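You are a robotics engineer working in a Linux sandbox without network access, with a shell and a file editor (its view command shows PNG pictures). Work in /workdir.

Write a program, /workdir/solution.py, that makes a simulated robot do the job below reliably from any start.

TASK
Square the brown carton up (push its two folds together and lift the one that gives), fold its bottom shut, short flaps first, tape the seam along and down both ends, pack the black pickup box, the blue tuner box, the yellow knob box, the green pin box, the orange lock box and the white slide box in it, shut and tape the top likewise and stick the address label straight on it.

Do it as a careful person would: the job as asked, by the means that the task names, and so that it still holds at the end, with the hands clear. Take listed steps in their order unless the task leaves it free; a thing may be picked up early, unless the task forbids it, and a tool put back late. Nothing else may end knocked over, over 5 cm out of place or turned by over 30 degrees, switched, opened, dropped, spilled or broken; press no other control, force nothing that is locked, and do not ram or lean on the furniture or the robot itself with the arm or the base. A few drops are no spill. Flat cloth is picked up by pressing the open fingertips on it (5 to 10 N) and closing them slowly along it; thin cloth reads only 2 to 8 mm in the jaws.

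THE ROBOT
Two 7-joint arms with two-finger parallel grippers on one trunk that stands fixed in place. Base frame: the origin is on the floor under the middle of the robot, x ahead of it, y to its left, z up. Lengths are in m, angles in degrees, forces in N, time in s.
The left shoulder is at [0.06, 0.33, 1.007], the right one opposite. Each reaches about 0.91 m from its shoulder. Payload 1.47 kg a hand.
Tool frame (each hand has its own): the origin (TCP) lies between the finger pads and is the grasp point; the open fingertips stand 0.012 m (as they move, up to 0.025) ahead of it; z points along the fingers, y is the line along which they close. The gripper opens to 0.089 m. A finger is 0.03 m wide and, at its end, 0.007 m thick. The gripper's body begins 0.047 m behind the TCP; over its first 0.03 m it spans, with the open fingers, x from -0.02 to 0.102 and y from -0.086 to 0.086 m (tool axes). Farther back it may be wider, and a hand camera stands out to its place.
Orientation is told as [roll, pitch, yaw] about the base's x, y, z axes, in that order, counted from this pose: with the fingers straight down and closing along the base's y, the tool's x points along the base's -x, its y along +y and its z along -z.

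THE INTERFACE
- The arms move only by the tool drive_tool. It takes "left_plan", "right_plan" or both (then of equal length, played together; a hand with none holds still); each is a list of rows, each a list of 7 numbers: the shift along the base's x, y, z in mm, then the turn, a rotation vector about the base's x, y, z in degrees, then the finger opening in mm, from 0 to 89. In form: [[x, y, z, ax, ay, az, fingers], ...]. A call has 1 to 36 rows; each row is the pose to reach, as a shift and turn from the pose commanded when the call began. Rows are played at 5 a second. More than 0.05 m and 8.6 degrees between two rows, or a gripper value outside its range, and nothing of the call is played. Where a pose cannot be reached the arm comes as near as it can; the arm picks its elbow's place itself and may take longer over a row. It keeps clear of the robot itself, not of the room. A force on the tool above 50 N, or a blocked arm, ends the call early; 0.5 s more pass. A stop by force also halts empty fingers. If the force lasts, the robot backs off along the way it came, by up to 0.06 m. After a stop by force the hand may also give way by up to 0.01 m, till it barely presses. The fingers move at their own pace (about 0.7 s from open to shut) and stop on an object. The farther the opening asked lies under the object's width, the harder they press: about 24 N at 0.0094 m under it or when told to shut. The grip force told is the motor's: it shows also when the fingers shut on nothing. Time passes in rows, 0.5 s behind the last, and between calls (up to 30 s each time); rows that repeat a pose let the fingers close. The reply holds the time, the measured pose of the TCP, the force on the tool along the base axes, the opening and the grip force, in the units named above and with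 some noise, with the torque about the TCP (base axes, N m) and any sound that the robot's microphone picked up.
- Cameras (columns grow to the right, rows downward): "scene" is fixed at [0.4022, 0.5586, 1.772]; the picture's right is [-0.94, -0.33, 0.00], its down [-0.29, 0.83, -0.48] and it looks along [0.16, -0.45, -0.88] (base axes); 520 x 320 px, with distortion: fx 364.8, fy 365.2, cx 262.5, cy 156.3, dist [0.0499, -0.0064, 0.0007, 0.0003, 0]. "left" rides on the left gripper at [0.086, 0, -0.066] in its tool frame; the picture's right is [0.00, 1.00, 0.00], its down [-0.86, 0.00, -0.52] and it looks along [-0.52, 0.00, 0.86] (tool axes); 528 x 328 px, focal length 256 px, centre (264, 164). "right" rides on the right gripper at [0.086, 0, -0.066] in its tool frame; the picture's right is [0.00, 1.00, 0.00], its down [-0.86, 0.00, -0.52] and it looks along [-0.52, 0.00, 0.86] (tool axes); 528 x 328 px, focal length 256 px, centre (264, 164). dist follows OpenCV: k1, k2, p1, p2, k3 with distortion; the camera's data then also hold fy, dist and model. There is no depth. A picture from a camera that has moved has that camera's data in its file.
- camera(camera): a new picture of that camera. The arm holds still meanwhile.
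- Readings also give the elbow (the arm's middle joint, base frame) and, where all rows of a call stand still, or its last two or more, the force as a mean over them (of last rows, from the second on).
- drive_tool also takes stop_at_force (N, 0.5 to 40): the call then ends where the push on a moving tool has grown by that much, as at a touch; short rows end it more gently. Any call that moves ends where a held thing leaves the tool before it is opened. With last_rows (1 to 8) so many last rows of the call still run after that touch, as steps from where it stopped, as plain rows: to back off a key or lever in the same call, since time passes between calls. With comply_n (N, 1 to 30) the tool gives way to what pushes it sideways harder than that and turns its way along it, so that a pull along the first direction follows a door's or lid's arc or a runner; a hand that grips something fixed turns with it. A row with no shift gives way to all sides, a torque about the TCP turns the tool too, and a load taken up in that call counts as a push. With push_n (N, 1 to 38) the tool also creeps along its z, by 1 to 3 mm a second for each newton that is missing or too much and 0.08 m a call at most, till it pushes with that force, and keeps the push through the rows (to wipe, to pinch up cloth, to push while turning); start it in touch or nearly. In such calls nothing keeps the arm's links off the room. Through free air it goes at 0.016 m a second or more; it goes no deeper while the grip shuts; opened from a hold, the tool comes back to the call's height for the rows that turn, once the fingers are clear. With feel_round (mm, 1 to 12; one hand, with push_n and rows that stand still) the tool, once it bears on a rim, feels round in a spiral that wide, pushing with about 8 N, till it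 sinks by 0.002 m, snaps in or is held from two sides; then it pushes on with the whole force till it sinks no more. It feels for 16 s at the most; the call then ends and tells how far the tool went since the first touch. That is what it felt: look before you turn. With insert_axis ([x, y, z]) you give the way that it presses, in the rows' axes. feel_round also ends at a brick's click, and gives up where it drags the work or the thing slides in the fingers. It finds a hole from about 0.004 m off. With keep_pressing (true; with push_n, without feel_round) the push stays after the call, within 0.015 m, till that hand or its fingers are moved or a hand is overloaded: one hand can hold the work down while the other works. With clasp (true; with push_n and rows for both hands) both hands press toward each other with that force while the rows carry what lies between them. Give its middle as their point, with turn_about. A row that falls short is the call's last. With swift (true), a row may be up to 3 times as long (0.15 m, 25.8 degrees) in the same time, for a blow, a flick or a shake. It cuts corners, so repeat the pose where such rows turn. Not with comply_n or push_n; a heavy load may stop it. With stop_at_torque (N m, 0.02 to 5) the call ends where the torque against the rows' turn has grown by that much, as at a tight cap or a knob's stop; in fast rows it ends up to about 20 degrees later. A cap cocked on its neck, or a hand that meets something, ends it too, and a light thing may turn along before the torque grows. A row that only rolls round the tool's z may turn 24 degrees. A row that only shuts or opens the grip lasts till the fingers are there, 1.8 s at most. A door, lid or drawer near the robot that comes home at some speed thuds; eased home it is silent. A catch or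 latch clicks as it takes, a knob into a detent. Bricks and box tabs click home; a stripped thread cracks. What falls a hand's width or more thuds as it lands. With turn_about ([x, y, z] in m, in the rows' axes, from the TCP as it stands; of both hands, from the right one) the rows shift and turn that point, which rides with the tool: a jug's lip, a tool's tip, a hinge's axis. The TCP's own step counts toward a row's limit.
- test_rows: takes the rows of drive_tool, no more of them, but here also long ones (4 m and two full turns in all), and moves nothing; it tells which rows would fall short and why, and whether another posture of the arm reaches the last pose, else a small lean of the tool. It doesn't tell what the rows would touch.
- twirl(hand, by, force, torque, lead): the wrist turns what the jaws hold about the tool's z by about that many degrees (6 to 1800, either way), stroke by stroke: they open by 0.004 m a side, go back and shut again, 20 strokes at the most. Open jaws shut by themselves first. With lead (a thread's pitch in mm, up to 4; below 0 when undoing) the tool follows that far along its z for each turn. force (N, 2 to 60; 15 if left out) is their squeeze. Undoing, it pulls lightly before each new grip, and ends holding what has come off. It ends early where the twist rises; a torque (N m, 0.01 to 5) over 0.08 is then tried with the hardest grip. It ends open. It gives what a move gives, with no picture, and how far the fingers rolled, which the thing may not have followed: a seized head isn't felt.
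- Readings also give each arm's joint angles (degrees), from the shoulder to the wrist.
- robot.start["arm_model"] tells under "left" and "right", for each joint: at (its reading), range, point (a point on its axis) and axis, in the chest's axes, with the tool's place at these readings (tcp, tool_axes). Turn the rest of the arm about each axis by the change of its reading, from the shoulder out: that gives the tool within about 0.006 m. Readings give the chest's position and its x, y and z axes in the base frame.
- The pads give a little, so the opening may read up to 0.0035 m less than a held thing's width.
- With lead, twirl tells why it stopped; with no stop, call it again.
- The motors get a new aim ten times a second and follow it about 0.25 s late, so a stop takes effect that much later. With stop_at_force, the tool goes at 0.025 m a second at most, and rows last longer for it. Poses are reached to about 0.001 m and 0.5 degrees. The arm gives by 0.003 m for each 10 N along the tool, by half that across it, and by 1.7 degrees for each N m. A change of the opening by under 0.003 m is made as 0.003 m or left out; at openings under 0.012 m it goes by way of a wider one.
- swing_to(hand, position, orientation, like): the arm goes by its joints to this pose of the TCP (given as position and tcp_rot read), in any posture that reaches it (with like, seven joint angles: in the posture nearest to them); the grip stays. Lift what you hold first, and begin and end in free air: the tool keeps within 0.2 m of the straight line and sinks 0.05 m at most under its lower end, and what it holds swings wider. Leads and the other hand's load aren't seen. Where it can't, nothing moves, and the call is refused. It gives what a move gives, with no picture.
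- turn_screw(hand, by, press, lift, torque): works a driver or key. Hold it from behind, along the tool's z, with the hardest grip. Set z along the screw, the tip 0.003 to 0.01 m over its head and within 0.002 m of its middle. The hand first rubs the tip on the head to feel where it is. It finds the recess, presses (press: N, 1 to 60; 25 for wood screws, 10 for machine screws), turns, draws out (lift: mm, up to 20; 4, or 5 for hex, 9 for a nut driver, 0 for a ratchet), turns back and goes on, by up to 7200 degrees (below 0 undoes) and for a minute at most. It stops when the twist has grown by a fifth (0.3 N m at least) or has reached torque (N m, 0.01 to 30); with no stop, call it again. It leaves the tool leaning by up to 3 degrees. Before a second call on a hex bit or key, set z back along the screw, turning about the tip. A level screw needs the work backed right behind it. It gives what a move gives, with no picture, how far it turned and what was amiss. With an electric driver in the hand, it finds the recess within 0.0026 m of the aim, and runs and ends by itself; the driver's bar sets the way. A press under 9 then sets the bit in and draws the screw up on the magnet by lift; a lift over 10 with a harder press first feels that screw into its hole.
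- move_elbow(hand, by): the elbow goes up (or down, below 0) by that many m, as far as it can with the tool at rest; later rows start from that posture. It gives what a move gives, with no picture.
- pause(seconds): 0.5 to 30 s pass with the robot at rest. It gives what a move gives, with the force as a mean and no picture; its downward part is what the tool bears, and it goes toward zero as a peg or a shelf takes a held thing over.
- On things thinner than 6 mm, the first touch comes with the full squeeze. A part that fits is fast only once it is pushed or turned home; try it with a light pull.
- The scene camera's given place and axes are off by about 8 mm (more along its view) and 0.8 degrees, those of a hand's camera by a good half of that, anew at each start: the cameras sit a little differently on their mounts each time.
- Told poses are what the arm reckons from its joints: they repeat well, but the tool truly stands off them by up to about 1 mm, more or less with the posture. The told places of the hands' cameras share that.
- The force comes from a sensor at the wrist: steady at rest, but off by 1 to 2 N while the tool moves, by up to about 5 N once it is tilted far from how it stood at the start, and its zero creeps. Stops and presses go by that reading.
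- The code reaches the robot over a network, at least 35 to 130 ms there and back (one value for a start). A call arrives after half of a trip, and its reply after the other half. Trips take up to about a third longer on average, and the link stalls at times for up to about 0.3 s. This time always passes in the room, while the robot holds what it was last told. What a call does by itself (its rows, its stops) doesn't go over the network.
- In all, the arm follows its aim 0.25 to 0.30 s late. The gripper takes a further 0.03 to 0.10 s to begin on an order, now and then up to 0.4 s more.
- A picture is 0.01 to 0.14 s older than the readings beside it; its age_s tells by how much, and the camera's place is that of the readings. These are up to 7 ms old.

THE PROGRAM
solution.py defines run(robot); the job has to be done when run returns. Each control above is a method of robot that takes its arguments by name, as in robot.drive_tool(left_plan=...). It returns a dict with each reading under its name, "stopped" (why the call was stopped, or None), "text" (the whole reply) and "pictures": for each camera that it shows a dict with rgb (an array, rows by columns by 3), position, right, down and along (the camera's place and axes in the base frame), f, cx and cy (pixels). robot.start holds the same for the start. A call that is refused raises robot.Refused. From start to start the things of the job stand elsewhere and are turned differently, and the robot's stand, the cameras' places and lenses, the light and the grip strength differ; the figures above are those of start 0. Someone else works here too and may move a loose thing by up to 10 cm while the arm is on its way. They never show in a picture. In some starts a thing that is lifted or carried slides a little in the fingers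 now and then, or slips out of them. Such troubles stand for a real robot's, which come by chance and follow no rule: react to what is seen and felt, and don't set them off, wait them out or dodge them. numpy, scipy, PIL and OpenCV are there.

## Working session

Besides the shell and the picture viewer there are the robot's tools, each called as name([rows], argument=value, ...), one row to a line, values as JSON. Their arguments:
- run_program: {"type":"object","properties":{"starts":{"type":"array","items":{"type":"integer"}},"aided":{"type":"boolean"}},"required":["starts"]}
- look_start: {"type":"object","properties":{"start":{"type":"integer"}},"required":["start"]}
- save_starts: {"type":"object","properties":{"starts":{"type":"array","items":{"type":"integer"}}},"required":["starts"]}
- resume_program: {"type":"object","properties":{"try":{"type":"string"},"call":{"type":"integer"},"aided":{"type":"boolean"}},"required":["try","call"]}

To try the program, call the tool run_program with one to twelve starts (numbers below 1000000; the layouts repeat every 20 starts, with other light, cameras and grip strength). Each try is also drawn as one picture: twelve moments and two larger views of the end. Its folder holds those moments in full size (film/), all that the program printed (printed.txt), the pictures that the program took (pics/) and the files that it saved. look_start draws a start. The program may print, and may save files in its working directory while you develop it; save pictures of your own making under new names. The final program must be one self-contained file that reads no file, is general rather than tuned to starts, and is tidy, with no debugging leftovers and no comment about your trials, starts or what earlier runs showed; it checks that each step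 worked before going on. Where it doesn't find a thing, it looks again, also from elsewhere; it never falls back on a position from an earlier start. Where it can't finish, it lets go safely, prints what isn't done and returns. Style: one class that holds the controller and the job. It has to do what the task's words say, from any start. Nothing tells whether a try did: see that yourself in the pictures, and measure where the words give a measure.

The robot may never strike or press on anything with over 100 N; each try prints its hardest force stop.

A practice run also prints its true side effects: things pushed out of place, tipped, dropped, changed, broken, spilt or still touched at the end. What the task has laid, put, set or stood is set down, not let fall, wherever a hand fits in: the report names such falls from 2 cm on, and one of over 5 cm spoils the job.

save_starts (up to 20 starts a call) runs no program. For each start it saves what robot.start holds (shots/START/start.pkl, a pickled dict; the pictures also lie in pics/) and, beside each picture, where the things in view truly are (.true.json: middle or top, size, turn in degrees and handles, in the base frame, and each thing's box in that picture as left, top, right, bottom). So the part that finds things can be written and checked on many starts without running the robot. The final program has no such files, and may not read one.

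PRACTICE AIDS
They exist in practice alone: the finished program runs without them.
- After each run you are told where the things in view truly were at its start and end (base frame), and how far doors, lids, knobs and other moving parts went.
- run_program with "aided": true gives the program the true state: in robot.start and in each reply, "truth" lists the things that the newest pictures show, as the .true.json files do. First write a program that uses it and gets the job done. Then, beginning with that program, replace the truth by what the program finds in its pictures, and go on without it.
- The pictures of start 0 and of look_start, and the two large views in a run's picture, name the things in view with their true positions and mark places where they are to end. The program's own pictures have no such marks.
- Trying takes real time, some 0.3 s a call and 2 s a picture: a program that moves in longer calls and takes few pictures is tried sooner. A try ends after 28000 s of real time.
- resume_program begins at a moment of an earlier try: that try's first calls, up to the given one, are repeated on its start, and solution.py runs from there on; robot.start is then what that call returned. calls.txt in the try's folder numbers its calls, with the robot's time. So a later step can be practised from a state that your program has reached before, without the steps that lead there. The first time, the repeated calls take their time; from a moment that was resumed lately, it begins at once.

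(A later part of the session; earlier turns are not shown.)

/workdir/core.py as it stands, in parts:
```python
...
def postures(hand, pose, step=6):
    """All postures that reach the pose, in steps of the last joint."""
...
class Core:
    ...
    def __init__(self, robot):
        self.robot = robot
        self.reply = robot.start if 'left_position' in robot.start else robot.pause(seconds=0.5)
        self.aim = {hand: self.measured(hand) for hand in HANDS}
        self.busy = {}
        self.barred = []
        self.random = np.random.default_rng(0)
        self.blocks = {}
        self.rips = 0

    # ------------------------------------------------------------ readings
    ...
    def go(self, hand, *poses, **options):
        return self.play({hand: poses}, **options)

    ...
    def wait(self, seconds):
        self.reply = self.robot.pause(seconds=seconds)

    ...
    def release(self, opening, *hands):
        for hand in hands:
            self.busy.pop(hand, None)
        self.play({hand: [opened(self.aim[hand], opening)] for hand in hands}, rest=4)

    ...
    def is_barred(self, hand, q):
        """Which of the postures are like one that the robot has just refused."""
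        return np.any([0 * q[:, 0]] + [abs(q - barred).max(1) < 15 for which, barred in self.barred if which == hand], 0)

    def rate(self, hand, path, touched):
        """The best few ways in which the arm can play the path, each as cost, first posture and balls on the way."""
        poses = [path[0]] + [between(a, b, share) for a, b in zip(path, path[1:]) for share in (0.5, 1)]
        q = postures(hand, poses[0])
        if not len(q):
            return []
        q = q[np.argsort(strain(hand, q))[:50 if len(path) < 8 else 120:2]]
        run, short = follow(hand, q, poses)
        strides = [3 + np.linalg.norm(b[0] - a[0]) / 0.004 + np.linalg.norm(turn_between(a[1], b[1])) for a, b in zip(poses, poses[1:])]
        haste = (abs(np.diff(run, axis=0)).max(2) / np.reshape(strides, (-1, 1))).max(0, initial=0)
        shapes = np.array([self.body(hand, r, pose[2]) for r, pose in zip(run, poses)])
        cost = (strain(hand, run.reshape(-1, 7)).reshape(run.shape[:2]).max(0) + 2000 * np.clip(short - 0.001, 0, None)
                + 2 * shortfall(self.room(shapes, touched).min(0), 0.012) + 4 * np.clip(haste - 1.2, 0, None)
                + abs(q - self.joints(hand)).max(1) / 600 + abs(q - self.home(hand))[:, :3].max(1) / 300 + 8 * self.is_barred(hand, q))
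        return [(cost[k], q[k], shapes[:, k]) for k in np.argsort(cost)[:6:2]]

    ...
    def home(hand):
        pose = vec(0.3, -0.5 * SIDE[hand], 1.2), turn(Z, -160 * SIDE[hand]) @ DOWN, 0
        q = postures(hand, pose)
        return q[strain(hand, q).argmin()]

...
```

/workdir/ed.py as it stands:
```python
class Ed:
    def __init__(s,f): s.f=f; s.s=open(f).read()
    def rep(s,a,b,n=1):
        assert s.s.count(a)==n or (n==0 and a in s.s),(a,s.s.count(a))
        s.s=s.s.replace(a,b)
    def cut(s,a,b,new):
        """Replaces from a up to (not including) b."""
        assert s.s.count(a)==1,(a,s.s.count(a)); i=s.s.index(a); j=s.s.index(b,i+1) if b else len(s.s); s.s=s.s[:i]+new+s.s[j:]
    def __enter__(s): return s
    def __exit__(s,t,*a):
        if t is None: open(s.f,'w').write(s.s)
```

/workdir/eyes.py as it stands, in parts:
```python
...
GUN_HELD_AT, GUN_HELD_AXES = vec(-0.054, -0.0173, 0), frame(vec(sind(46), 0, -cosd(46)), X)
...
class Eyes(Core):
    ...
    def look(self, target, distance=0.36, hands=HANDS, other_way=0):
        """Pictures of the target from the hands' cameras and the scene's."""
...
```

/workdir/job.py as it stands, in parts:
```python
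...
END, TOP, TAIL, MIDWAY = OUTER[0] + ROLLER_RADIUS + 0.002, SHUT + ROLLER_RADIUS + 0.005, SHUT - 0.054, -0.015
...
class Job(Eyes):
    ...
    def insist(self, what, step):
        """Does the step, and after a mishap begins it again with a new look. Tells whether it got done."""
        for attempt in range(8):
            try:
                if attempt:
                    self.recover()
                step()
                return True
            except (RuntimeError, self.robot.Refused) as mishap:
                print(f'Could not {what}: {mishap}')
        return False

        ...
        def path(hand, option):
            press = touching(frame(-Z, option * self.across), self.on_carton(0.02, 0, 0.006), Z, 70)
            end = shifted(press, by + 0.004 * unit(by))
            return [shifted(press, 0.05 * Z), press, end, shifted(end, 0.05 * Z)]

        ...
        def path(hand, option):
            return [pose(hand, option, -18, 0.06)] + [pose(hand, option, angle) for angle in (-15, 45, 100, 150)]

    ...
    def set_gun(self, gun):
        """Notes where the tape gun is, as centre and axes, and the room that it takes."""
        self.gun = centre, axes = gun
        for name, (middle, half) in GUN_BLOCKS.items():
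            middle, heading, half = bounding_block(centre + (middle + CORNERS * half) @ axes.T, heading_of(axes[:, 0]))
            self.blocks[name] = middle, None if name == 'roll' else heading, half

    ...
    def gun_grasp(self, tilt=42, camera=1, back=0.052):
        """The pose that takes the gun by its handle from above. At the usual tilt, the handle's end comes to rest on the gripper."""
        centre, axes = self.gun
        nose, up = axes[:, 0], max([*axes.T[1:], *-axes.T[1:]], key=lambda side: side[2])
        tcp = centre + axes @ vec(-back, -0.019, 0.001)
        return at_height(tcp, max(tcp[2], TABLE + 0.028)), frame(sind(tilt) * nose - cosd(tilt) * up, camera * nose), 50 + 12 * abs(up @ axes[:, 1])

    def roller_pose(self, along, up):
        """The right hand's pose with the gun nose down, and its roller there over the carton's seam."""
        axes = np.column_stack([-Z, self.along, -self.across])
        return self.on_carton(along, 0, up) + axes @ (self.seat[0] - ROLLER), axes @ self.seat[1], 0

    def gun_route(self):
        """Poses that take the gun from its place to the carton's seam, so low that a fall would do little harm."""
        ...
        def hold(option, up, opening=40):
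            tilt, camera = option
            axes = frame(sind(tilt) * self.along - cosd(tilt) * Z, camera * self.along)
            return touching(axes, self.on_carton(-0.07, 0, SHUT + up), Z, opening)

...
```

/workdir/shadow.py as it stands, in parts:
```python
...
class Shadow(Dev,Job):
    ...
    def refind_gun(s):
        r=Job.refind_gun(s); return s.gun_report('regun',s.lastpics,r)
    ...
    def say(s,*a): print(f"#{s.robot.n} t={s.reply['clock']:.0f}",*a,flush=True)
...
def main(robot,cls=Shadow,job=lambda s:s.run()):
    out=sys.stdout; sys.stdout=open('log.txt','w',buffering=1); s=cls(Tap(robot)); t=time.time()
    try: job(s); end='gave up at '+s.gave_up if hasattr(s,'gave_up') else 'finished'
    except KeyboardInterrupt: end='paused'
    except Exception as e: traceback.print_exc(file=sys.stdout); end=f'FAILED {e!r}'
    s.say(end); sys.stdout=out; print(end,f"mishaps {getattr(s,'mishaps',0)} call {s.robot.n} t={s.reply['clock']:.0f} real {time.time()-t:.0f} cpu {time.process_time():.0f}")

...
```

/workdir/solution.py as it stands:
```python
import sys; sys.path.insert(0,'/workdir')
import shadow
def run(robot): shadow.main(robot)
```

```bash
cd /workdir && OMP_NUM_THREADS=1 python dry.py 8 | grep -B4 -A3 '!!' | cut -c1-220; cat dev.py
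```

```text
 8 l-131=5 !!
8    room 1 1.7 [-20. -20.] -0.004
   !! right short 8 mm, joint room 41 [('go', 340), ('take_gun', 508), ('tape_half', 594)] [  92.   20. -108.  105.   59.   57.  115.]
   flaps push [0. 0. 0.]
   !! right short 8 mm, joint room 41 [('go', 340), ('take_gun', 508), ('tape_half', 594)] [  92.   20. -108.  105.   59.   57.  115.]
   flaps push [0. 0. 0.]
   blue: direct 115.2, relay 1.1 right
   yellow: direct 58.2, relay 1.0 right
from core import *
class Dev:
    def shot(s,*cams):
        T={}
        for c in cams or ('scene',):
            r=s.robot.camera(camera=c); T.update({t['name']:t for t in r.get('truth',[])})
        s.truth=T; return T
    def tell(s,tag='',*cams):
        T=s.shot(*cams); c=T.get('brown carton',{}); short=lambda n:''.join(w[0] for w in n.split()[2:])
        print(f"<{tag}> carton {c.get('centre')} yaw {c.get('yaw')} tilt {c.get('tilt')} |",' '.join(f"{short(n)}={t['now']:.0f}" for n,t in T.items() if 'now' in t)); return T
    def brief(s,tag='',hands=HANDS):
        r=s.reply
        print(f"[{tag}] t={r['clock']}",*[f"{h[0]}: p={r[h+'_position']} F={r[h+'_ft_force']} w={r[h+'_grip_width']}" for h in hands],*[l for l in r['text'].split('\n') if not l.startswith(('left_','right_','chest','clock')) and 'allow a turn' not in l])
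    def explain(s,paths,start,touched=()):
        out=[]
        for h,p in paths.items():
            poses=[p[0]]+[between(a,b,k) for a,b in zip(p,p[1:]) for k in (.5,1)]
            run,short=follow(h,start[h][None],poses); run=run[:,0]
            shapes=np.array([s.body(h,r[None],p[2])[0] for r,p in zip(run,poses)])
            gaps={n:block_gap(shapes[:2*touched.get(n,99),4:],b) for n,b in s.blocks.items() if touched.get(n,99)}; gaps['table']=(shapes[:,8:-2,2]-shapes[:,8:-2,3]).min(-1)-TABLE
            column=np.array([(*(SHOULDER[o]-Z*d),0.055) for o in HANDS for d in (0,.1,.2)]); gaps['column']=ball_gap(shapes[:,10:],column)-0.02
            n=min(gaps,key=lambda n:gaps[n].min()); st=strain(h,run); k=st.argmax()
            out.append(f"{h[0]}: strain {st[k]:.1f}@{k/2}/{len(p)} q={run[k].round().astype(int).tolist()} short {1000*short[0]:.0f} {n} {1000*gaps[n].min():.0f}@{gaps[n].argmin()/2}")
        return ' | '.join(out)
    def gap(s):
        a,b=s.body('left')[0],s.body('right')[0]; d=np.linalg.norm(a[:,None,:3]-b[None,:,:3],axis=-1)-a[:,None,3]-b[None,:,3]
        i,j=np.unravel_index(d.argmin(),d.shape); return f"q {s.joints('left').round().tolist()} {s.joints('right').round().tolist()} gap {1000*d.min():.0f} balls {i},{j}"
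    def play(s,*a,**k):
        try: return Core.play(s,*a,**k)
        except RuntimeError as e: print('   !!',e,s.gap()); raise
        finally:
            odd=[l for l in s.reply['text'].split('\n') if l and not l.startswith(('left_','right_','chest','clock','heard: rip','stops so far')) and 'allow a turn' not in l and 'as much as was asked' not in l]
            if odd: print('   text:',odd)
    loud=7; quiet=False
    def choose(s,path,options,**touched):
        import inspect
        r=Core.choose(s,path,options,**touched)
        who=[f.function for f in inspect.stack(0)[1:7] if f.function not in('enter','choose','approach')][0]
        if inspect.stack(0)[1].function!='enter' and inspect.stack(0)[2].function!='enter': return r
        if not s.quiet or r[0]>s.loud: print(f"   {who}: {r[1] and [tuple(np.round(v,3).tolist()) if np.ndim(v) else v for v in r[1].values()]} cost {r[0]:.1f} {getattr(s,'note','')}")
        if r[0]>s.loud and r[2]: print('      ',s.explain({h:path(h,o) for h,o in r[1].items()},r[2],touched))
        return r
import json,glob
def layout(n):
    T={}
    for f in sorted(glob.glob(f'/workdir/shots/{n}/**/*.true.json',recursive=True)):
        d=json.load(open(f)); d=d if isinstance(d,list) else d.get('things',d)
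        T.update({t['name']:t for t in d})
    return T

import pickle
from scipy.optimize import least_squares
from eyes import *
BOXNAMES={'black':'black pickup box','blue':'blue tuner box','yellow':'yellow knob box','green':'green pin box','orange':'orange lock box','white':'white slide box'}
class Aided:
    """Truth in place of vision; dumps pictures with truth."""
    dump=0; known={}
    def pictures(s,*cams):
        arms=np.vstack([s.body(h)[0] for h in HANDS]); out=[]
        for c in cams:
            r=s.robot.camera(camera=c); out.append(dict(r['pictures'][c],camera=c,arms=arms,truth={t['name']:t for t in r.get('truth',[])}))
        return out
    def truth_of(s,P):
        T={}
        for p in P: T.update(p['truth'])
        s.known={**s.known,**T}; return T
    def keep(s,kind,P,**info):
        if getattr(s,'lastP',None) is not P:
            s.dump+=1; s.lastP=P; s.infos=[]
        s.infos.append(dict(kind=kind,**info))
        pickle.dump(dict(clock=s.reply['clock'],infos=s.infos,pictures=[{**{k:v for k,v in p.items() if k!='rgb'},'png':cv2.imencode('.png',p['rgb'])[1]} for p in P]),open(f'look{s.dump:03}.pkl','wb'))
    def find_label(s,P):
        s.truth_of(P); s.L=vec(*s.known['address label']['centre']); s.keep('label',P,true=s.L); return s.L
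    def find_gun(s,P):
        s.truth_of(P); t=s.known['red tape gun']; b=vec(*t['centre']),t['yaw']
        s.moved('gun',b); s.keep('gun',P,true=b,guess=getattr(s,'gun',None)); return b
    def moved(s,n,b):
        o=getattr(s,'gun',None) if n=='gun' else s.blocks.get(n)
        if o is not None and (np.linalg.norm(o[0]-b[0])>.004 or abs(wrap(o[1]-b[1],180))>4): print(f"   {n} is off by {(1000*(b[0]-o[0])).round()} mm, {wrap(b[1]-o[1],180):.0f} deg at t={s.reply['clock']}")
    def find_box(s,n,P):
        s.truth_of(P); t=s.known[BOXNAMES[n]]; b=vec(*t['centre']),t['yaw'],vec(*t['size'])/2
        if t['tilt']>3: print('   tilted',n,t['tilt'])
        s.moved(n,b); s.keep('box',P,name=n,true=b,guess=s.blocks.get(n)); return b
    def check_gun(s):
        P=s.pictures('right'); t=s.truth_of(P).get('red tape gun'); p,R,_=s.measured('right')
        print('   gun in hand: width',s.width('right'),t and (1000*R.T@(vec(*t['centre'])-p)).round()); s.keep('held gun',P,true=t,pose=s.measured('right'))
    def find_flat_carton(s,P):
        t=s.truth_of(P)['brown carton']; s.state=vec(*(vec(*t['centre'])+.07*level(t['yaw']))[:2],t['yaw'],2,0,0,0,0); return s.find_carton(P,'flat carton')
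    def find_carton(s,P,kind='carton'):
        T=s.truth_of(P); swap=s.taped; end='top' if s.taped else 'bottom'; other='bottom' if s.taped else 'top'
        W=['left','right','back','front'] if swap else ['left','right','front','back']
        names=[f'brown carton {w} wall'.replace(' front wall','') for w in W]+[f'brown carton {w} {e} flap' for e in (end,other) for w in W]
        seen=[k for k,n in enumerate(names) if n in T]; st=s.state.copy()
        for k in range(4):
            if names[4+k] in T: st[4+k]=T[names[4+k]]['now']
        for w,f in (('left',1),('right',1),('back',-1)):
            if f'brown carton {w} wall' in T:
                a=T[f'brown carton {w} wall']['now']; a=a if f>0 else 180-a; st[3]=180-a if swap else a
        def res(v): return (carton_panels(s.lying,s.taped,[*v,*st[3:]])[0][seen]-[T[names[k]]['centre'] for k in seen]).ravel()
        r=least_squares(res,st[:3],x_scale=[.01,.01,1]); st[:3]=r.x
        print(f"  carton t={s.reply['clock']:.0f} {st[:2].round(3)} {st[2:].round(1)} off {(1000*(st-s.state)[:2]).round()} {(st-s.state)[2]:.1f} resid {1000*abs(r.fun).max():.1f}")
        s.keep(kind,P,true=st,guess=s.state.copy(),lying=s.lying,taped=s.taped); return st
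```

```bash
cd /workdir && cat > /tmp/e.py <<'EOF'
from ed import Ed
with Ed('core.py') as e:
    e.rep("        self.rips = 0\n","        self.rips = self.whim = 0\n")
    e.rep("+ abs(q - self.home(hand))[:, :3].max(1) / 300 + 8 * self.is_barred(hand, q))","+ abs(q - self.home(hand))[:, :3].max(1) / 300 + 8 * self.is_barred(hand, q)\n                + self.whim * self.random.random(len(q)))")
with Ed('job.py') as e:
    e.rep('''and after a mishap begins it again with a new look. Tells whether it got done."""
        for attempt in range(8):
''','''and after a mishap begins it again with a new look and in other postures. Tells whether it got done."""
        for attempt in range(8):
            self.whim = min(attempt, 3) / 2
''')
EOF
PYTHONPATH=. python /tmp/e.py
cat > droptest.py <<'EOF'
import sys; sys.path.insert(0,'/workdir')
import shadow
from job import *
class Drop(shadow.Shadow):
    last_step=7; drops=0
    def end_views(s,tag): pass
    def take_gun(s):
        if s.drops>=3: return Job.take_gun(s)
        s.drops+=1
        gun=s.refind_gun(); s.set_gun(gun or s.gun); s.go('right',s.gun_grasp(),step=.02); s.hold('right',0,19,25,'the handle')
        if not s.gun_place or math.dist(s.gun[0],s.gun_place[0])>.025: s.gun_place=s.gun
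        s.gun_is_out,s.seat=True,(GUN_HELD_AT,GUN_HELD_AXES); route=s.gun_route(); s.set_gun(s.gun_place)
        route=route[:-2]+[s.roller_pose(END+.02,TAIL)]; k=(10,7,5)[s.drops-1]
        s.go('right',route[0],step=.01); s.go('right',*route[1:k]); s.say('DROP at',k); s.release(50,'right'); s.wait(1)
        raise RuntimeError('test drop')
def run(robot): shadow.main(robot,Drop)
EOF
cp droptest.py solution.py
```

```text
(no output)
```

run_program(starts=[57,59,36,54], aided=true)

```text
start 57: the program ran to its end; ended at 1077 s after 666 calls; force stops 0; side effects: none; picture: runs/097_start57/film.png
truly, at the start (base frame, m): brown carton middle [0.459, -0.167, 0.852], turned -75.0 degrees; black pickup box middle [0.411, 0.06, 0.866], turned -85.0 degrees; brown carton inside top [0.421, -0.177, 0.923], turned -75.0 degrees; blue tuner box middle [0.563, 0.18, 0.865], turned -104.0 degrees; yellow knob box middle [0.452, 0.202, 0.863], turned -163.0 degrees; green pin box middle [0.6, 0.084, 0.861], turned -84.0 degrees; orange lock box middle [0.582, 0.003, 0.863], turned -25.0 degrees; white slide box middle [0.386, 0.185, 0.865], turned -97.0 degrees; address label middle [0.67, -0.111, 0.932], turned -90.0 degrees; brown carton left bottom flap middle [0.375, -0.153, 0.858], turned to 0.0 degrees (shut 90.0, open 0.0); brown carton front bottom flap middle [0.381, -0.188, 0.852], turned to 0.0 degrees (shut 90.0, open 0.0); brown carton left wall middle [0.45, -0.133, 0.858], turned to 2.0 degrees (shut 90.0, open 0.0); brown carton left top flap middle [0.525, -0.113, 0.858], turned to 0.0 degrees (shut 90.0, open 0.0); brown carton back bottom flap middle [0.417, -0.323, 0.861], turned to 0.0 degrees (shut 90.0, open 0.0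); brown carton front top flap middle [0.538, -0.146, 0.852], turned to 0.0 degrees (shut 90.0, open 0.0); brown carton back wall middle [0.495, -0.303, 0.861], turned to 178.0 degrees (shut 90.0, open 0.0)
truly, at the end (base frame, m): brown carton middle [0.382, -0.161, 0.966], turned -58.0 degrees; black pickup box middle [0.411, 0.06, 0.866], turned -85.0 degrees; brown carton inside top [0.443, -0.123, 1.006], turned -58.0 degrees; blue tuner box middle [0.563, 0.18, 0.865], turned -104.0 degrees; yellow knob box middle [0.452, 0.202, 0.863], turned -163.0 degrees; green pin box middle [0.6, 0.084, 0.861], turned -84.0 degrees; orange lock box middle [0.582, 0.003, 0.863], turned -25.0 degrees; white slide box middle [0.386, 0.185, 0.865], turned -97.0 degrees; address label middle [0.67, -0.111, 0.932], turned -90.0 degrees; brown carton left bottom flap middle [0.405, -0.064, 1.008], turned to 90.0 degrees (shut 90.0, open 0.0); brown carton left wall middle [0.387, -0.034, 0.966], turned to 88.8 degrees (shut 90.0, open 0.0); brown carton right bottom flap middle [0.482, -0.184, 1.008], turned to 90.0 degrees (shut 90.0, open 0.0); brown carton front bottom flap middle [0.412, -0.142, 1.012], turned to 90.3 degrees (shut 90.0, open 0.0); brown carton back bottom flap middle [0.475, -0.106, 1.012], turned to 90.3 degrees (shut 90.0, open 0.0); brown carton right wall middle [0.5, -0.215, 0.966], turned to 88.8 degrees (shut 90.0, open 0.0); brown carton back wall middle [0.505, -0.087, 0.966], turned to 91.2 degrees (shut 90.0, open 0.0)
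truly, parts that move: brown carton left bottom flap turns from 90 (shut) to 0 (open) degrees: 0 at the start, 0 to 146 on the way, 90 at the end; brown carton front bottom flap turns from 90 (shut) to 0 (open) degrees: 0 at the start, 0 to 90.3 on the way, 90.3 at the end; brown carton left wall turns from 90 (shut) to 0 (open) degrees: 2 at the start, 2 to 135 on the way, 88.8 at the end; brown carton left top flap turns from 90 (shut) to 0 (open) degrees: 0 at the start, 0 to 0 on the way, 0 at the end; brown carton back bottom flap turns from 90 (shut) to 0 (open) degrees: 0 at the start, -2.4 to 90.3 on the way, 90.3 at the end; brown carton front top flap turns from 90 (shut) to 0 (open) degrees: 0 at the start, 0 to 1 on the way, 0.9 at the end; brown carton back wall turns from 90 (shut) to 0 (open) degrees: 178 at the start, 45 to 178 on the way, 91.2 at the end; brown carton back top flap turns from 90 (shut) to 0 (open) degrees: 0 at the start, 0 to 1.4 on the way, 1.4 at the end
paused mishaps 3 call 666 t=1077 real 837 cpu 246

start 59: the program ran to its end; ended at 1206 s after 749 calls; force stops 0; side effects: none; picture: runs/097_start59/film.png
truly, at the start (base frame, m): brown carton middle [0.432, -0.105, 0.852], turned -68.0 degrees; black pickup box middle [0.367, 0.112, 0.866], turned -23.0 degrees; brown carton inside top [0.395, -0.12, 0.923], turned -68.0 degrees; blue tuner box middle [0.398, 0.319, 0.865], turned 33.0 degrees; yellow knob box middle [0.52, 0.08, 0.863], turned 166.0 degrees; green pin box middle [0.374, 0.201, 0.861], turned -113.0 degrees; orange lock box middle [0.527, 0.291, 0.863], turned -166.0 degrees; white slide box middle [0.542, 0.162, 0.865], turned -52.0 degrees; address label middle [0.62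, -0.011, 0.932], turned -90.0 degrees; brown carton left bottom flap middle [0.347, -0.102, 0.858], turned to 0.0 degrees (shut 90.0, open 0.0); brown carton left wall middle [0.419, -0.073, 0.858], turned to 2.0 degrees (shut 90.0, open 0.0); brown carton front bottom flap middle [0.356, -0.136, 0.852], turned to 0.0 degrees (shut 90.0, open 0.0); brown carton left top flap middle [0.49, -0.043, 0.858], turned to 0.0 degrees (shut 90.0, open 0.0); brown carton back bottom flap middle [0.409, -0.265, 0.861], turned to 0.0 degrees (shut 90.0, open 0.0); brown carton front top flap middle [0.507, -0.075, 0.852], turned to 0.0 degrees (shut 90.0, open 0.0); brown carton back wall middle [0.484, -0.235, 0.861], turned to 178.0 degrees (shut 90.0, open 0.0)
truly, at the end (base frame, m): brown carton middle [0.341, -0.047, 0.966], turned -71.0 degrees; black pickup box middle [0.365, 0.117, 0.866], turned -21.0 degrees; brown carton inside top [0.409, -0.024, 1.006], turned -71.0 degrees; blue tuner box middle [0.398, 0.319, 0.865], turned 33.0 degrees; yellow knob box middle [0.52, 0.08, 0.863], turned 166.0 degrees; green pin box middle [0.374, 0.201, 0.861], turned -113.0 degrees; orange lock box middle [0.527, 0.291, 0.863], turned -166.0 degrees; white slide box middle [0.542, 0.162, 0.865], turned -52.0 degrees; address label middle [0.62, -0.011, 0.932], turned -90.0 degrees; brown carton left bottom flap middle [0.385, 0.04, 1.008], turned to 90.0 degrees (shut 90.0, open 0.0); brown carton front bottom flap middle [0.375, -0.035, 1.012], turned to 90.3 degrees (shut 90.0, open 0.0); brown carton left wall middle [0.374, 0.075, 0.966], turned to 87.4 degrees (shut 90.0, open 0.0); brown carton right bottom flap middle [0.435, -0.093, 1.008], turned to 90.0 degrees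 (shut 90.0, open 0.0); brown carton back bottom flap middle [0.445, -0.017, 1.012], turned to 90.3 degrees (shut 90.0, open 0.0); brown carton right wall middle [0.445, -0.127, 0.966], turned to 87.4 degrees (shut 90.0, open 0.0); brown carton back wall middle [0.478, -0.005, 0.966], turned to 92.6 degrees (shut 90.0, open 0.0)
truly, parts that move: brown carton left bottom flap turns from 90 (shut) to 0 (open) degrees: 0 at the start, -0.2 to 147.2 on the way, 90 at the end; brown carton left wall turns from 90 (shut) to 0 (open) degrees: 2 at the start, 2 to 135 on the way, 87.4 at the end; brown carton front bottom flap turns from 90 (shut) to 0 (open) degrees: 0 at the start, 0 to 90.3 on the way, 90.3 at the end; brown carton left top flap turns from 90 (shut) to 0 (open) degrees: 0 at the start, 0 to 1 on the way, 1 at the end; brown carton back bottom flap turns from 90 (shut) to 0 (open) degrees: 0 at the start, -2 to 90.3 on the way, 90.3 at the end; brown carton front top flap turns from 90 (shut) to 0 (open) degrees: 0 at the start, 0 to 1.3 on the way, 1.2 at the end; brown carton back wall turns from 90 (shut) to 0 (open) degrees: 178 at the start, 45 to 178 on the way, 92.6 at the end; brown carton back top flap turns from 90 (shut) to 0 (open) degrees: 0 at the start, 0 to 1.2 on the way, 1.2 at the end
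paused mishaps 3 call 749 t=1205 real 960 cpu 293

start 36: the program ran to its end; ended at 1163 s after 724 calls; force stops 0; side effects: none; picture: runs/097_start36/film.png
truly, at the start (base frame, m): brown carton middle [0.472, -0.083, 0.852], turned -88.0 degrees; black pickup box middle [0.396, 0.118, 0.866], turned 175.0 degrees; brown carton inside top [0.432, -0.085, 0.923], turned -88.0 degrees; blue tuner box middle [0.406, 0.261, 0.865], turned -121.0 degrees; yellow knob box middle [0.486, 0.154, 0.863], turned 68.0 degrees; green pin box middle [0.518, 0.287, 0.861], turned -5.0 degrees; orange lock box middle [0.586, 0.069, 0.863], turned -110.0 degrees; white slide box middle [0.603, 0.203, 0.865], turned -82.0 degrees; address label middle [0.67, -0.011, 0.932], turned -90.0 degrees; brown carton back bottom flap middle [0.397, -0.226, 0.861], turned to 0.0 degrees (shut 90.0, open 0.0); brown carton front bottom flap middle [0.391, -0.087, 0.852], turned to 0.0 degrees (shut 90.0, open 0.0); brown carton left bottom flap middle [0.393, -0.051, 0.858], turned to 0.0 degrees (shut 90.0, open 0.0); brown carton right bottom flap middle [0.402, -0.261, 0.854], turned to -0.0 degrees (shut 90.0, open 0.0); brown carton back wall middle [0.478, -0.223, 0.861], turned to 178.0 degrees (shut 90.0, open 0.0); brown carton left wall middle [0.47, -0.048, 0.858], turned to 2.0 degrees (shut 90.0, open 0.0); brown carton right wall middle [0.48, -0.258, 0.854], turned to 2.0 degrees (shut 90.0, open 0.0)
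truly, at the end (base frame, m): brown carton middle [0.353, -0.017, 0.966], turned -79.0 degrees; black pickup box middle [0.396, 0.127, 0.866], turned -174.0 degrees; brown carton inside top [0.423, -0.004, 1.006], turned -79.0 degrees; blue tuner box middle [0.406, 0.261, 0.865], turned -121.0 degrees; yellow knob box middle [0.486, 0.154, 0.863], turned 68.0 degrees; green pin box middle [0.518, 0.287, 0.861], turned -5.0 degrees; orange lock box middle [0.586, 0.069, 0.863], turned -110.0 degrees; white slide box middle [0.603, 0.203, 0.865], turned -82.0 degrees; address label middle [0.67, -0.011, 0.932], turned -90.0 degrees; brown carton right bottom flap middle [0.437, -0.074, 1.008], turned to 90.0 degrees (shut 90.0, open 0.0); brown carton left bottom flap middle [0.41, 0.065, 1.008], turned to 90.0 degrees (shut 90.0, open 0.0); brown carton right wall middle [0.444, -0.11, 0.966], turned to 89.1 degrees (shut 90.0, open 0.0); brown carton front bottom flap middle [0.388, -0.011, 1.012], turned to 90.3 degrees (shut 90.0, open 0.0); brown carton left wall middle [0.403, 0.1, 0.966], turned to 89.1 degrees (shut 90.0, open 0.0); brown carton back bottom flap middle [0.459, 0.001, 1.012], turned to 90.3 degrees (shut 90.0, open 0.0); brown carton back wall middle [0.494, 0.008, 0.966], turned to 90.9 degrees (shut 90.0, open 0.0)
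truly, parts that move: brown carton back bottom flap turns from 90 (shut) to 0 (open) degrees: 0 at the start, -4.9 to 90.3 on the way, 90.3 at the end; brown carton front bottom flap turns from 90 (shut) to 0 (open) degrees: 0 at the start, 0 to 90.3 on the way, 90.3 at the end; brown carton left bottom flap turns from 90 (shut) to 0 (open) degrees: 0 at the start, 0 to 141.8 on the way, 90 at the end; brown carton right bottom flap turns from 90 (shut) to 0 (open) degrees: -0 at the start, -1 to 148.2 on the way, 90 at the end; brown carton back wall turns from 90 (shut) to 0 (open) degrees: 178 at the start, 45 to 178 on the way, 90.9 at the end; brown carton left wall turns from 90 (shut) to 0 (open) degrees: 2 at the start, 2 to 135 on the way, 89.1 at the end; brown carton right wall turns from 90 (shut) to 0 (open) degrees: 2 at the start, 2 to 135 on the way, 89.1 at the end; brown carton back top flap turns from 90 (shut) to 0 (open) degrees: 0 at the start, 0 to 1.4 on the way, 1.4 at the end
paused mishaps 4 call 724 t=1162 real 920 cpu 297

start 54: the program ran to its end; ended at 916 s after 608 calls; force stops 0; side effects: none; picture: runs/097_start54/film.png
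truly, at the start (base frame, m): brown carton middle [0.464, -0.237, 0.852], turned -79.0 degrees; black pickup box middle [0.36, -0.028, 0.866], turned -79.0 degrees; brown carton inside top [0.425, -0.245, 0.923], turned -79.0 degrees; blue tuner box middle [0.362, 0.112, 0.865], turned -70.0 degrees; yellow knob box middle [0.375, 0.217, 0.863], turned 93.0 degrees; green pin box middle [0.451, 0.009, 0.861], turned 152.0 degrees; orange lock box middle [0.543, 0.042, 0.863], turned -96.0 degrees; white slide box middle [0.478, 0.148, 0.865], turned 162.0 degrees; address label middle [0.62, -0.111, 0.932], turned -90.0 degrees; brown carton left bottom flap middle [0.381, -0.217, 0.858], turned to 0.0 degrees (shut 90.0, open 0.0); brown carton left wall middle [0.457, -0.203, 0.858], turned to 2.0 degrees (shut 90.0, open 0.0); brown carton front bottom flap middle [0.384, -0.252, 0.852], turned to 0.0 degrees (shut 90.0, open 0.0); brown carton left top flap middle [0.533, -0.188, 0.858], turned to 0.0 degrees (shut 90.0, open 0.0); brown carton front top flap middle [0.544, -0.222, 0.852], turned to 0.0 degrees (shut 90.0, open 0.0); brown carton back bottom flap middle [0.41, -0.39, 0.861], turned to 0.0 degrees (shut 90.0, open 0.0); brown carton back wall middle [0.49, -0.375, 0.861], turned to 178.0 degrees (shut 90.0, open 0.0)
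truly, at the end (base frame, m): brown carton middle [0.352, -0.165, 0.966], turned -68.0 degrees; black pickup box middle [0.352, -0.008, 0.866], turned -70.0 degrees; brown carton inside top [0.418, -0.138, 1.006], turned -68.0 degrees; blue tuner box middle [0.362, 0.112, 0.865], turned -70.0 degrees; green pin box middle [0.451, 0.009, 0.861], turned 152.0 degrees; orange lock box middle [0.543, 0.042, 0.863], turned -96.0 degrees; address label middle [0.62, -0.111, 0.932], turned -90.0 degrees; brown carton right bottom flap middle [0.448, -0.206, 1.009], turned to 88.6 degrees (shut 90.0, open 0.0); brown carton right wall middle [0.46, -0.24, 0.966], turned to 87.4 degrees (shut 90.0, open 0.0); brown carton left bottom flap middle [0.391, -0.076, 1.009], turned to 88.6 degrees (shut 90.0, open 0.0); brown carton left wall middle [0.379, -0.042, 0.966], turned to 87.4 degrees (shut 90.0, open 0.0); brown carton front bottom flap middle [0.378, -0.155, 1.034], turned to 53.2 degrees (shut 90.0, open 0.0); brown carton back bottom flap middle [0.46, -0.127, 1.034], turned to 53.2 degrees (shut 90.0, open 0.0); brown carton right top flap middle [0.459, -0.239, 0.889], turned to 0.8 degrees (shut 90.0, open 0.0); red tape gun middle [0.55, -0.294, 0.879], turned -101.0 degrees; brown carton back wall middle [0.487, -0.117, 0.966], turned to 92.6 degrees (shut 90.0, open 0.0)
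truly, parts that move: brown carton left bottom flap turns from 90 (shut) to 0 (open) degrees: 0 at the start, 0 to 145 on the way, 88.6 at the end; brown carton left wall turns from 90 (shut) to 0 (open) degrees: 2 at the start, 2 to 135 on the way, 87.4 at the end; brown carton front bottom flap turns from 90 (shut) to 0 (open) degrees: 0 at the start, -0.2 to 90.3 on the way, 53.2 at the end; brown carton left top flap turns from 90 (shut) to 0 (open) degrees: 0 at the start, -0.3 to 1.4 on the way, 1.4 at the end; brown carton front top flap turns from 90 (shut) to 0 (open) degrees: 0 at the start, 0 to 1.2 on the way, 1.1 at the end; brown carton back bottom flap turns from 90 (shut) to 0 (open) degrees: 0 at the start, -3.2 to 90.3 on the way, 53.2 at the end; brown carton back wall turns from 90 (shut) to 0 (open) degrees: 178 at the start, 45 to 178 on the way, 92.6 at the end; brown carton back top flap turns from 90 (shut) to 0 (open) degrees: 0 at the start, 0 to 0.6 on the way, 0.5 at the end
gave up at clear the hands mishaps 14 call 608 t=915 real 694 cpu 211
```

```bash
cd /workdir && for n in 57 59 36 54; do echo == $n; grep -a 'DROP\|Could not\|ZYX\|drag_gun\| gun \[\|fallen\|!!\|FAIL\|strain\|rips' runs/097_start$n/log.txt | grep -av 'test drop' | cut -c1-170 | head -40; done
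```

```text
== 57
#62 t=71  d1 gun [0.71] err [ 0.5 -1.3  0. ] -0.8 at [ 0.565 -0.546] 9
#189 t=315  d11 gun [0.66] err [ 2.1 -0.3  0. ] -0.8 at [ 0.567 -0.545] 9
#214 t=355 DROP at 10
#231 t=382 BAD d15 gun [0.21] NONE 
#238 t=392 BAD d16 gun [0.07] NONE 
#290 t=450 BAD d17 gun [0.15] NONE 
#290 t=450  d18 fallen [0.63] err [-0.8 -0.4  0.7] 0.7 at [ 0.56  -0.382] 119
#290 t=450 ZYX [119.  49. -89.]
   drag_gun: [(90, 0, -1)] cost 5.9 L 0.0 R 5.9 gap 355
#310 t=516  d19 gun [0.64] err [ 0.1 -1.6  0. ] 0.2 at [ 0.618 -0.483] -154
   drag_gun: [(90.0, 0.0, -1.0)] cost 0.9 L 0.0 R 0.9 gap 520
#325 t=545  d20 gun [0.71] err [ 0.9 -0.8  0. ] 0.4 at [ 0.575 -0.502] -64
   drag_gun: [(73.171, 0.0, 1.0)] cost 1.0 L 0.0 R 1.0 gap 520
#341 t=576  d21 gun [0.66] err [1.5 0.6 0. ] -0.4 at [ 0.565 -0.546] 10
#345 t=580  d22 gun [0.67] err [1.7 0.7 0. ] -0.5 at [ 0.566 -0.546] 10
#364 t=610 DROP at 7
#383 t=634 BAD d26 gun [0.11] NONE 
#389 t=641 BAD d27 gun [0.18] NONE 
#441 t=700 BAD d28 gun [0.09] NONE 
#441 t=700  d29 fallen [0.52] err [-0.9 -1.7  0.2] 0.5 at [ 0.625 -0.326] -156
#441 t=700 ZYX [-156.  -22.  -90.]
   drag_gun: [(90, -15, -1)] cost 18.0 L 0.0 R 18.0 gap 456
       r: strain 0.8@6.0/7 q=[-116, 84, 88, 137, -55, 35, -120] short 0 roll -5@1.0
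#465 t=773  d30 gun [0.75] err [ 1.3 -1.2  0. ] 0.7 at [ 0.546 -0.52 ] -62
   drag_gun: [(71.907, 20.0, 1.0)] cost 0.4 L 0.0 R 0.4 gap 511
#480 t=801  d31 gun [0.68] err [ 1.7 -0.2  0. ] -0.2 at [ 0.567 -0.546] 9
#483 t=805  d32 gun [0.68] err [ 1.4 -0.5  0. ] -0.1 at [ 0.566 -0.546] 9
#502 t=835 DROP at 5
#519 t=857 BAD d36 gun [0.13] NONE 
#524 t=863 BAD d37 gun [0.32] NONE 
#577 t=924  d38 gun [0.67] err [ 0.8 -0.6  0. ] 0.2 at [ 0.523 -0.401] -41
   drag_gun: [(50.332, 20.0, 1.0)] cost 0.9 L 0.0 R 0.9 gap 459
#597 t=967  d39 gun [0.68] err [1.6 0.2 0. ] -0.3 at [ 0.567 -0.546] 10
#600 t=970  d40 gun [0.68] err [ 1.9 -0.2  0. ] -0.5 at [ 0.567 -0.546] 9
[123,18 d11 5N*] [123,42 d11 5N*] rips 2
[75,64 d4 8N*] [52,64 d4 9N*] [30,64 d4 9N*] [7,64 d4 9N*] [-15,64 d4 9N*] rips 5
#659 t=1068  d47 gun [0.65]  at [ 0.57  -0.546] 9
== 59
#63 t=69  d1 gun [0.69] err [ 0.9 -0.2  0. ] -0.5 at [ 0.475 -0.463] 5
#198 t=331  d11 gun [0.67] err [1.9 0.2 0. ] -0.1 at [ 0.476 -0.463] 5
#226 t=375 DROP at 10
#245 t=407 BAD d15 gun [0.14] NONE 
#250 t=414 BAD d16 gun [0.19] NONE 
#308 t=480 BAD d17 gun [0.13] NONE 
#308 t=480  d18 fallen [0.58] err [ 0.6  0.4 -0.8] 1.1 at [ 0.529 -0.334] 111
#308 t=480 ZYX [111. -21. -91.]
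   drag_gun: [(-90, 20, 1)] cost 0.6 L 0.0 R 0.6 gap 520
#324 t=538  d19 gun [0.69] err [1.1 0.4 0. ] 0.2 at [ 0.479 -0.49 ] 17
   drag_gun: [(-12.251, 0.0, 1.0)] cost 0.9 L 0.0 R 0.9 gap 520
#341 t=567  d20 gun [0.69] err [2.7 0.1 0. ] -0.3 at [ 0.476 -0.464] 5
#345 t=571  d21 gun [0.7] err [3.2 0.1 0. ] -0.4 at [ 0.476 -0.464] 5
#373 t=614 DROP at 7
#393 t=642 BAD d25 gun [0] NONE 
#398 t=646 BAD d26 gun [0.05] NONE 
#458 t=713 BAD d27 gun [0.11] NONE 
#458 t=713  d28 fallen [0.52]  at [ 0.575 -0.227] -106
#458 t=713 ZYX [-106.    4.  178.]
   drag_gun: [(-90, 0, -1)] cost 1.7 L 0.0 R 1.7 gap 355
#474 t=774 BAD d29 gun [0.16] NONE 
#481 t=783 BAD d30 gun [0.11] NONE 
#540 t=848 BAD d31 gun [0.13] NONE 
#540 t=848  d32 fallen [0.5] err [-0.7 -0.4  1.2] 0.9 at [ 0.568 -0.477] 157
#540 t=848 ZYX [157. -21. -89.]
   drag_gun: [(-45, -15, -1)] cost 17.9 L 0.0 R 17.9 gap 498
       r: strain 0.1@6.0/7 q=[-13, 54, 16, 56, -50, 116, 58] short 0 roll -5@1.0
#560 t=911  d33 gun [0.66] err [ 1.3 -0.3  0. ] -0.3 at [ 0.552 -0.473] 108
   drag_gun: [(-90.0, 0.0, 1.0)] cost 0.9 L 0.0 R 0.9 gap 477
#576 t=941  d34 gun [0.67] err [1.9 0.1 0. ] -0.7 at [ 0.482 -0.472] 17
   drag_gun: [(-12.382, 0.0, 1.0)] cost 0.7 L 0.0 R 0.7 gap 488
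#594 t=970  d35 gun [0.69] err [2.5 0.4 0. ] -0.5 at [ 0.477 -0.465] 4
#598 t=974  d36 gun [0.7] err [2.6 0.6 0. ] -0.4 at [ 0.477 -0.464] 5
#623 t=1012 DROP at 5
#646 t=1042  d40 gun [0.74] err [1.5 0.2 0. ] 1.1 at [ 0.441 -0.303] -33
   drag_gun: [(37.841, 0.0, 1.0)] cost 1.2 L 0.0 R 1.2 gap 329
#661 t=1070  d41 gun [0.68] err [ 1.3 -0.2  0. ] -0.4 at [ 0.474 -0.465] 5
#671 t=1083  d42 gun [0.68] err [ 2.6 -0.3  0. ] -0.5 at [ 0.476 -0.465] 4
[123,18 d10 5N*] [123,42 d10 5N*] rips 2
[75,64 d6 8N*] [52,64 d6 8N*] [30,64 d6 8N*] [7,64 d6 8N*] [-15,64 d6 8N*] rips 5
== 36
#62 t=70  d1 gun [0.71] err [0.4 1.5 0. ] -0.1 at [ 0.562 -0.438] 9
#178 t=297  d11 gun [0.67] err [1.4 0.7 0. ] -0.2 at [ 0.563 -0.439] 9
#203 t=337 DROP at 10
#218 t=361 BAD d15 gun [0.21] NONE 
#223 t=369 BAD d16 gun [0.13] NONE 
#277 t=430 BAD d17 gun [0.13] NONE 
#277 t=430  d18 fallen [0.59] err [-1.5  0.2  1.6] -0.1 at [ 0.57  -0.353] 113
#277 t=430 ZYX [113. -20. -90.]
   drag_gun: [(-90, 0, -1)] cost 1.0 L 0.0 R 1.0 gap 520
#296 t=494  d19 gun [0.69] err [0.5 1.7 0. ] -0.0 at [ 0.573 -0.474] 19
   drag_gun: [(-9.84, 20.0, 1.0)] cost 0.5 L 0.0 R 0.5 gap 520
#313 t=522  d20 gun [0.69] err [1.1 1.2 0. ] 0.1 at [ 0.564 -0.44 ] 9
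#316 t=525  d21 gun [0.69] err [1.3 1.2 0. ] 0.1 at [ 0.564 -0.44 ] 9
#335 t=555 DROP at 7
#355 t=580 BAD d25 gun [0.1] NONE 
#362 t=588 BAD d26 gun [0.15] NONE 
#417 t=650 BAD d27 gun [0.19] NONE 
#417 t=650  d28 fallen [0.69] err [-0.7  1.2  1.5] -0.6 at [ 0.562 -0.272] -145
#417 t=650 ZYX [-145.   -2.  178.]
   drag_gun: [(0, -15, -1)] cost 1.5 L 0.0 R 1.5 gap 391
#432 t=707 BAD d29 gun [0.12] NONE 
#437 t=712 BAD d30 gun [0.12] NONE 
#495 t=778 BAD d31 gun [0.08] NONE 
#495 t=778  d32 fallen [0.52] err [-1.3  0.2 -0.7] 0.9 at [ 0.654 -0.385] -148
#495 t=778 ZYX [-148.  -21.  -90.]
   drag_gun: [(-45, -15, -1)] cost 23.6 L 0.0 R 23.6 gap 388
       r: strain 5.8@0.0/7 q=[-2, 55, 9, 33, -11, 98, -30] short 0 roll -5@1.0
#512 t=837  d33 gun [0.68] err [0.6 0.6 0. ] -0.8 at [ 0.64  -0.392] 167
   drag_gun: [(-90.0, 0.0, -1.0)] cost 0.9 L 0.0 R 0.9 gap 520
#526 t=865  d34 gun [0.74] err [-0.4  1.2  0. ] -0.2 at [ 0.601 -0.461] 77
   drag_gun: [(-67.693, 20.0, -1.0)] cost 0.7 L 0.0 R 0.7 gap 506
#538 t=888  d35 gun [0.69] err [1.3 0.9 0. ] -0.0 at [ 0.563 -0.44 ] 9
#542 t=893  d36 gun [0.69] err [1.6 1.2 0. ] 0.1 at [ 0.564 -0.44 ] 9
Could not tape the bottom from one end: the carton is not where it was
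#577 t=941  d39 gun [0.68] err [1.2 0.6 0. ] -0.2 at [ 0.563 -0.44 ] 9
#603 t=979 DROP at 5
#627 t=1010  d43 gun [0.64] err [1.6 0.1 0. ] -0.6 at [ 0.488 -0.293] -40
   drag_gun: [(48.736, 0.0, 1.0)] cost 1.5 L 0.0 R 1.5 gap 295
#653 t=1055  d44 gun [0.7] err [0.8 1.2 0. ] 0.2 at [ 0.563 -0.44 ] 9
#661 t=1065  d45 gun [0.68] err [1.1 0.8 0. ] 0.1 at [ 0.563 -0.44 ] 9
== 54
#62 t=70  d1 gun [0.71] err [1.8 0.5 0. ] 0.3 at [ 0.51 -0.58] -3
#228 t=368  d13 gun [0.7] err [2.9 1.3 0. ] 0.5 at [ 0.511 -0.579] -2
#249 t=405 DROP at 10
#269 t=436 BAD d17 gun [0.14] NONE 
#274 t=444 BAD d18 gun [0.16] NONE 
#329 t=504 BAD d19 gun [0.14] NONE 
#329 t=504  d20 fallen [0.54] err [0.3 1.2 0.7] 1.2 at [ 0.528 -0.463] 109
#329 t=504 ZYX [109. -21. -90.]
   drag_gun: [(-90, 0, -1)] cost 0.9 L 0.0 R 0.9 gap 520
#347 t=564  d21 gun [0.66] err [2.5 0.9 0. ] -0.1 at [ 0.529 -0.601] 14
   drag_gun: [(-16.046, 20.0, -1.0)] cost 0.6 L 0.0 R 0.6 gap 508
#359 t=585  d22 gun [0.66] err [2.7 0.1 0. ] -0.2 at [ 0.509 -0.58 ] -2
#363 t=591  d23 gun [0.67] err [3.3 0.4 0. ] -0.1 at [ 0.509 -0.58 ] -2
#387 t=629 DROP at 7
#404 t=650 BAD d27 gun [0.13] NONE 
#411 t=658  d28 gun [0.61]  at [ 0.55  -0.293] -101
   drag_gun: [(90.0, -15.0, 1.0)] cost 110.3 L 0.0 R 110.3 gap 278
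       r: strain 0.1@6.0/7 q=[83, -44, -99, 111, -44, 84, 12] short 0 carton -32@1.0
   drag_gun: [(90.0, -15.0, 1.0)] cost 110.1 L 0.0 R 110.1 gap 245
       r: strain 0.3@6.0/7 q=[8, 16, -41, 114, 5, 68, -26] short 0 carton -32@1.0
   drag_gun: [(90.0, -15.0, 1.0)] cost 110.7 L 0.0 R 110.7 gap 278
       r: strain 0.1@6.0/7 q=[83, -44, -99, 111, -44, 84, 12] short 0 carton -32@1.0
   drag_gun: [(90.0, -15.0, 1.0)] cost 110.5 L 0.0 R 110.5 gap 292
       r: strain 0.3@6.0/7 q=[82, -56, -92, 110, -53, 92, 18] short 0 carton -32@1.0
Could not tape the bottom from one end: the arms cannot reach the work
#425 t=676  d30 gun [0.64] err [2.3 0.9 0. ] 0.3 at [ 0.552 -0.293] -101
   drag_gun: [(90.0, -15.0, 1.0)] cost 105.8 L 0.0 R 105.8 gap 290
       r: strain 0.2@6.0/7 q=[-98, 50, 85, 110, -49, 88, 15] short 0 carton -31@1.0
   drag_gun: [(90.0, -15.0, 1.0)] cost 106.5 L 0.0 R 106.5 gap 298
       r: strain 0.3@6.0/7 q=[-98, 56, 89, 110, -53, 92, 18] short 0 carton -31@1.0
   drag_gun: [(90.0, -15.0, 1.0)] cost 105.7 L 0.0 R 105.7 gap 253
       r: strain 0.2@6.0/7 q=[-8, 14, -25, 114, 0, 67, -22] short 0 carton -31@1.0
   drag_gun: [(90.0, -15.0, 1.0)] cost 106.2 L 0.0 R 106.2 gap 231
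       r: strain 0.6@0.0/7 q=[85, 16, -86, 117, 35, 64, 84] short 0 carton -31@1.0
Could not tape the bottom from one end: the arms cannot reach the work
#437 t=691  d32 gun [0.65] err [1.7 0.5 0. ] 0.5 at [ 0.552 -0.293] -100
   drag_gun: [(90.0, -15.0, 1.0)] cost 106.6 L 0.0 R 106.6 gap 283
       r: strain 0.1@6.0/7 q=[-97, 45, 82, 111, -45, 84, 12] short 0 carton -32@1.0
   drag_gun: [(90.0, -15.0, 1.0)] cost 106.5 L 0.0 R 106.5 gap 283
       r: strain 0.1@6.0/7 q=[-97, 45, 82, 111, -45, 84, 12] short 0 carton -32@1.0
```

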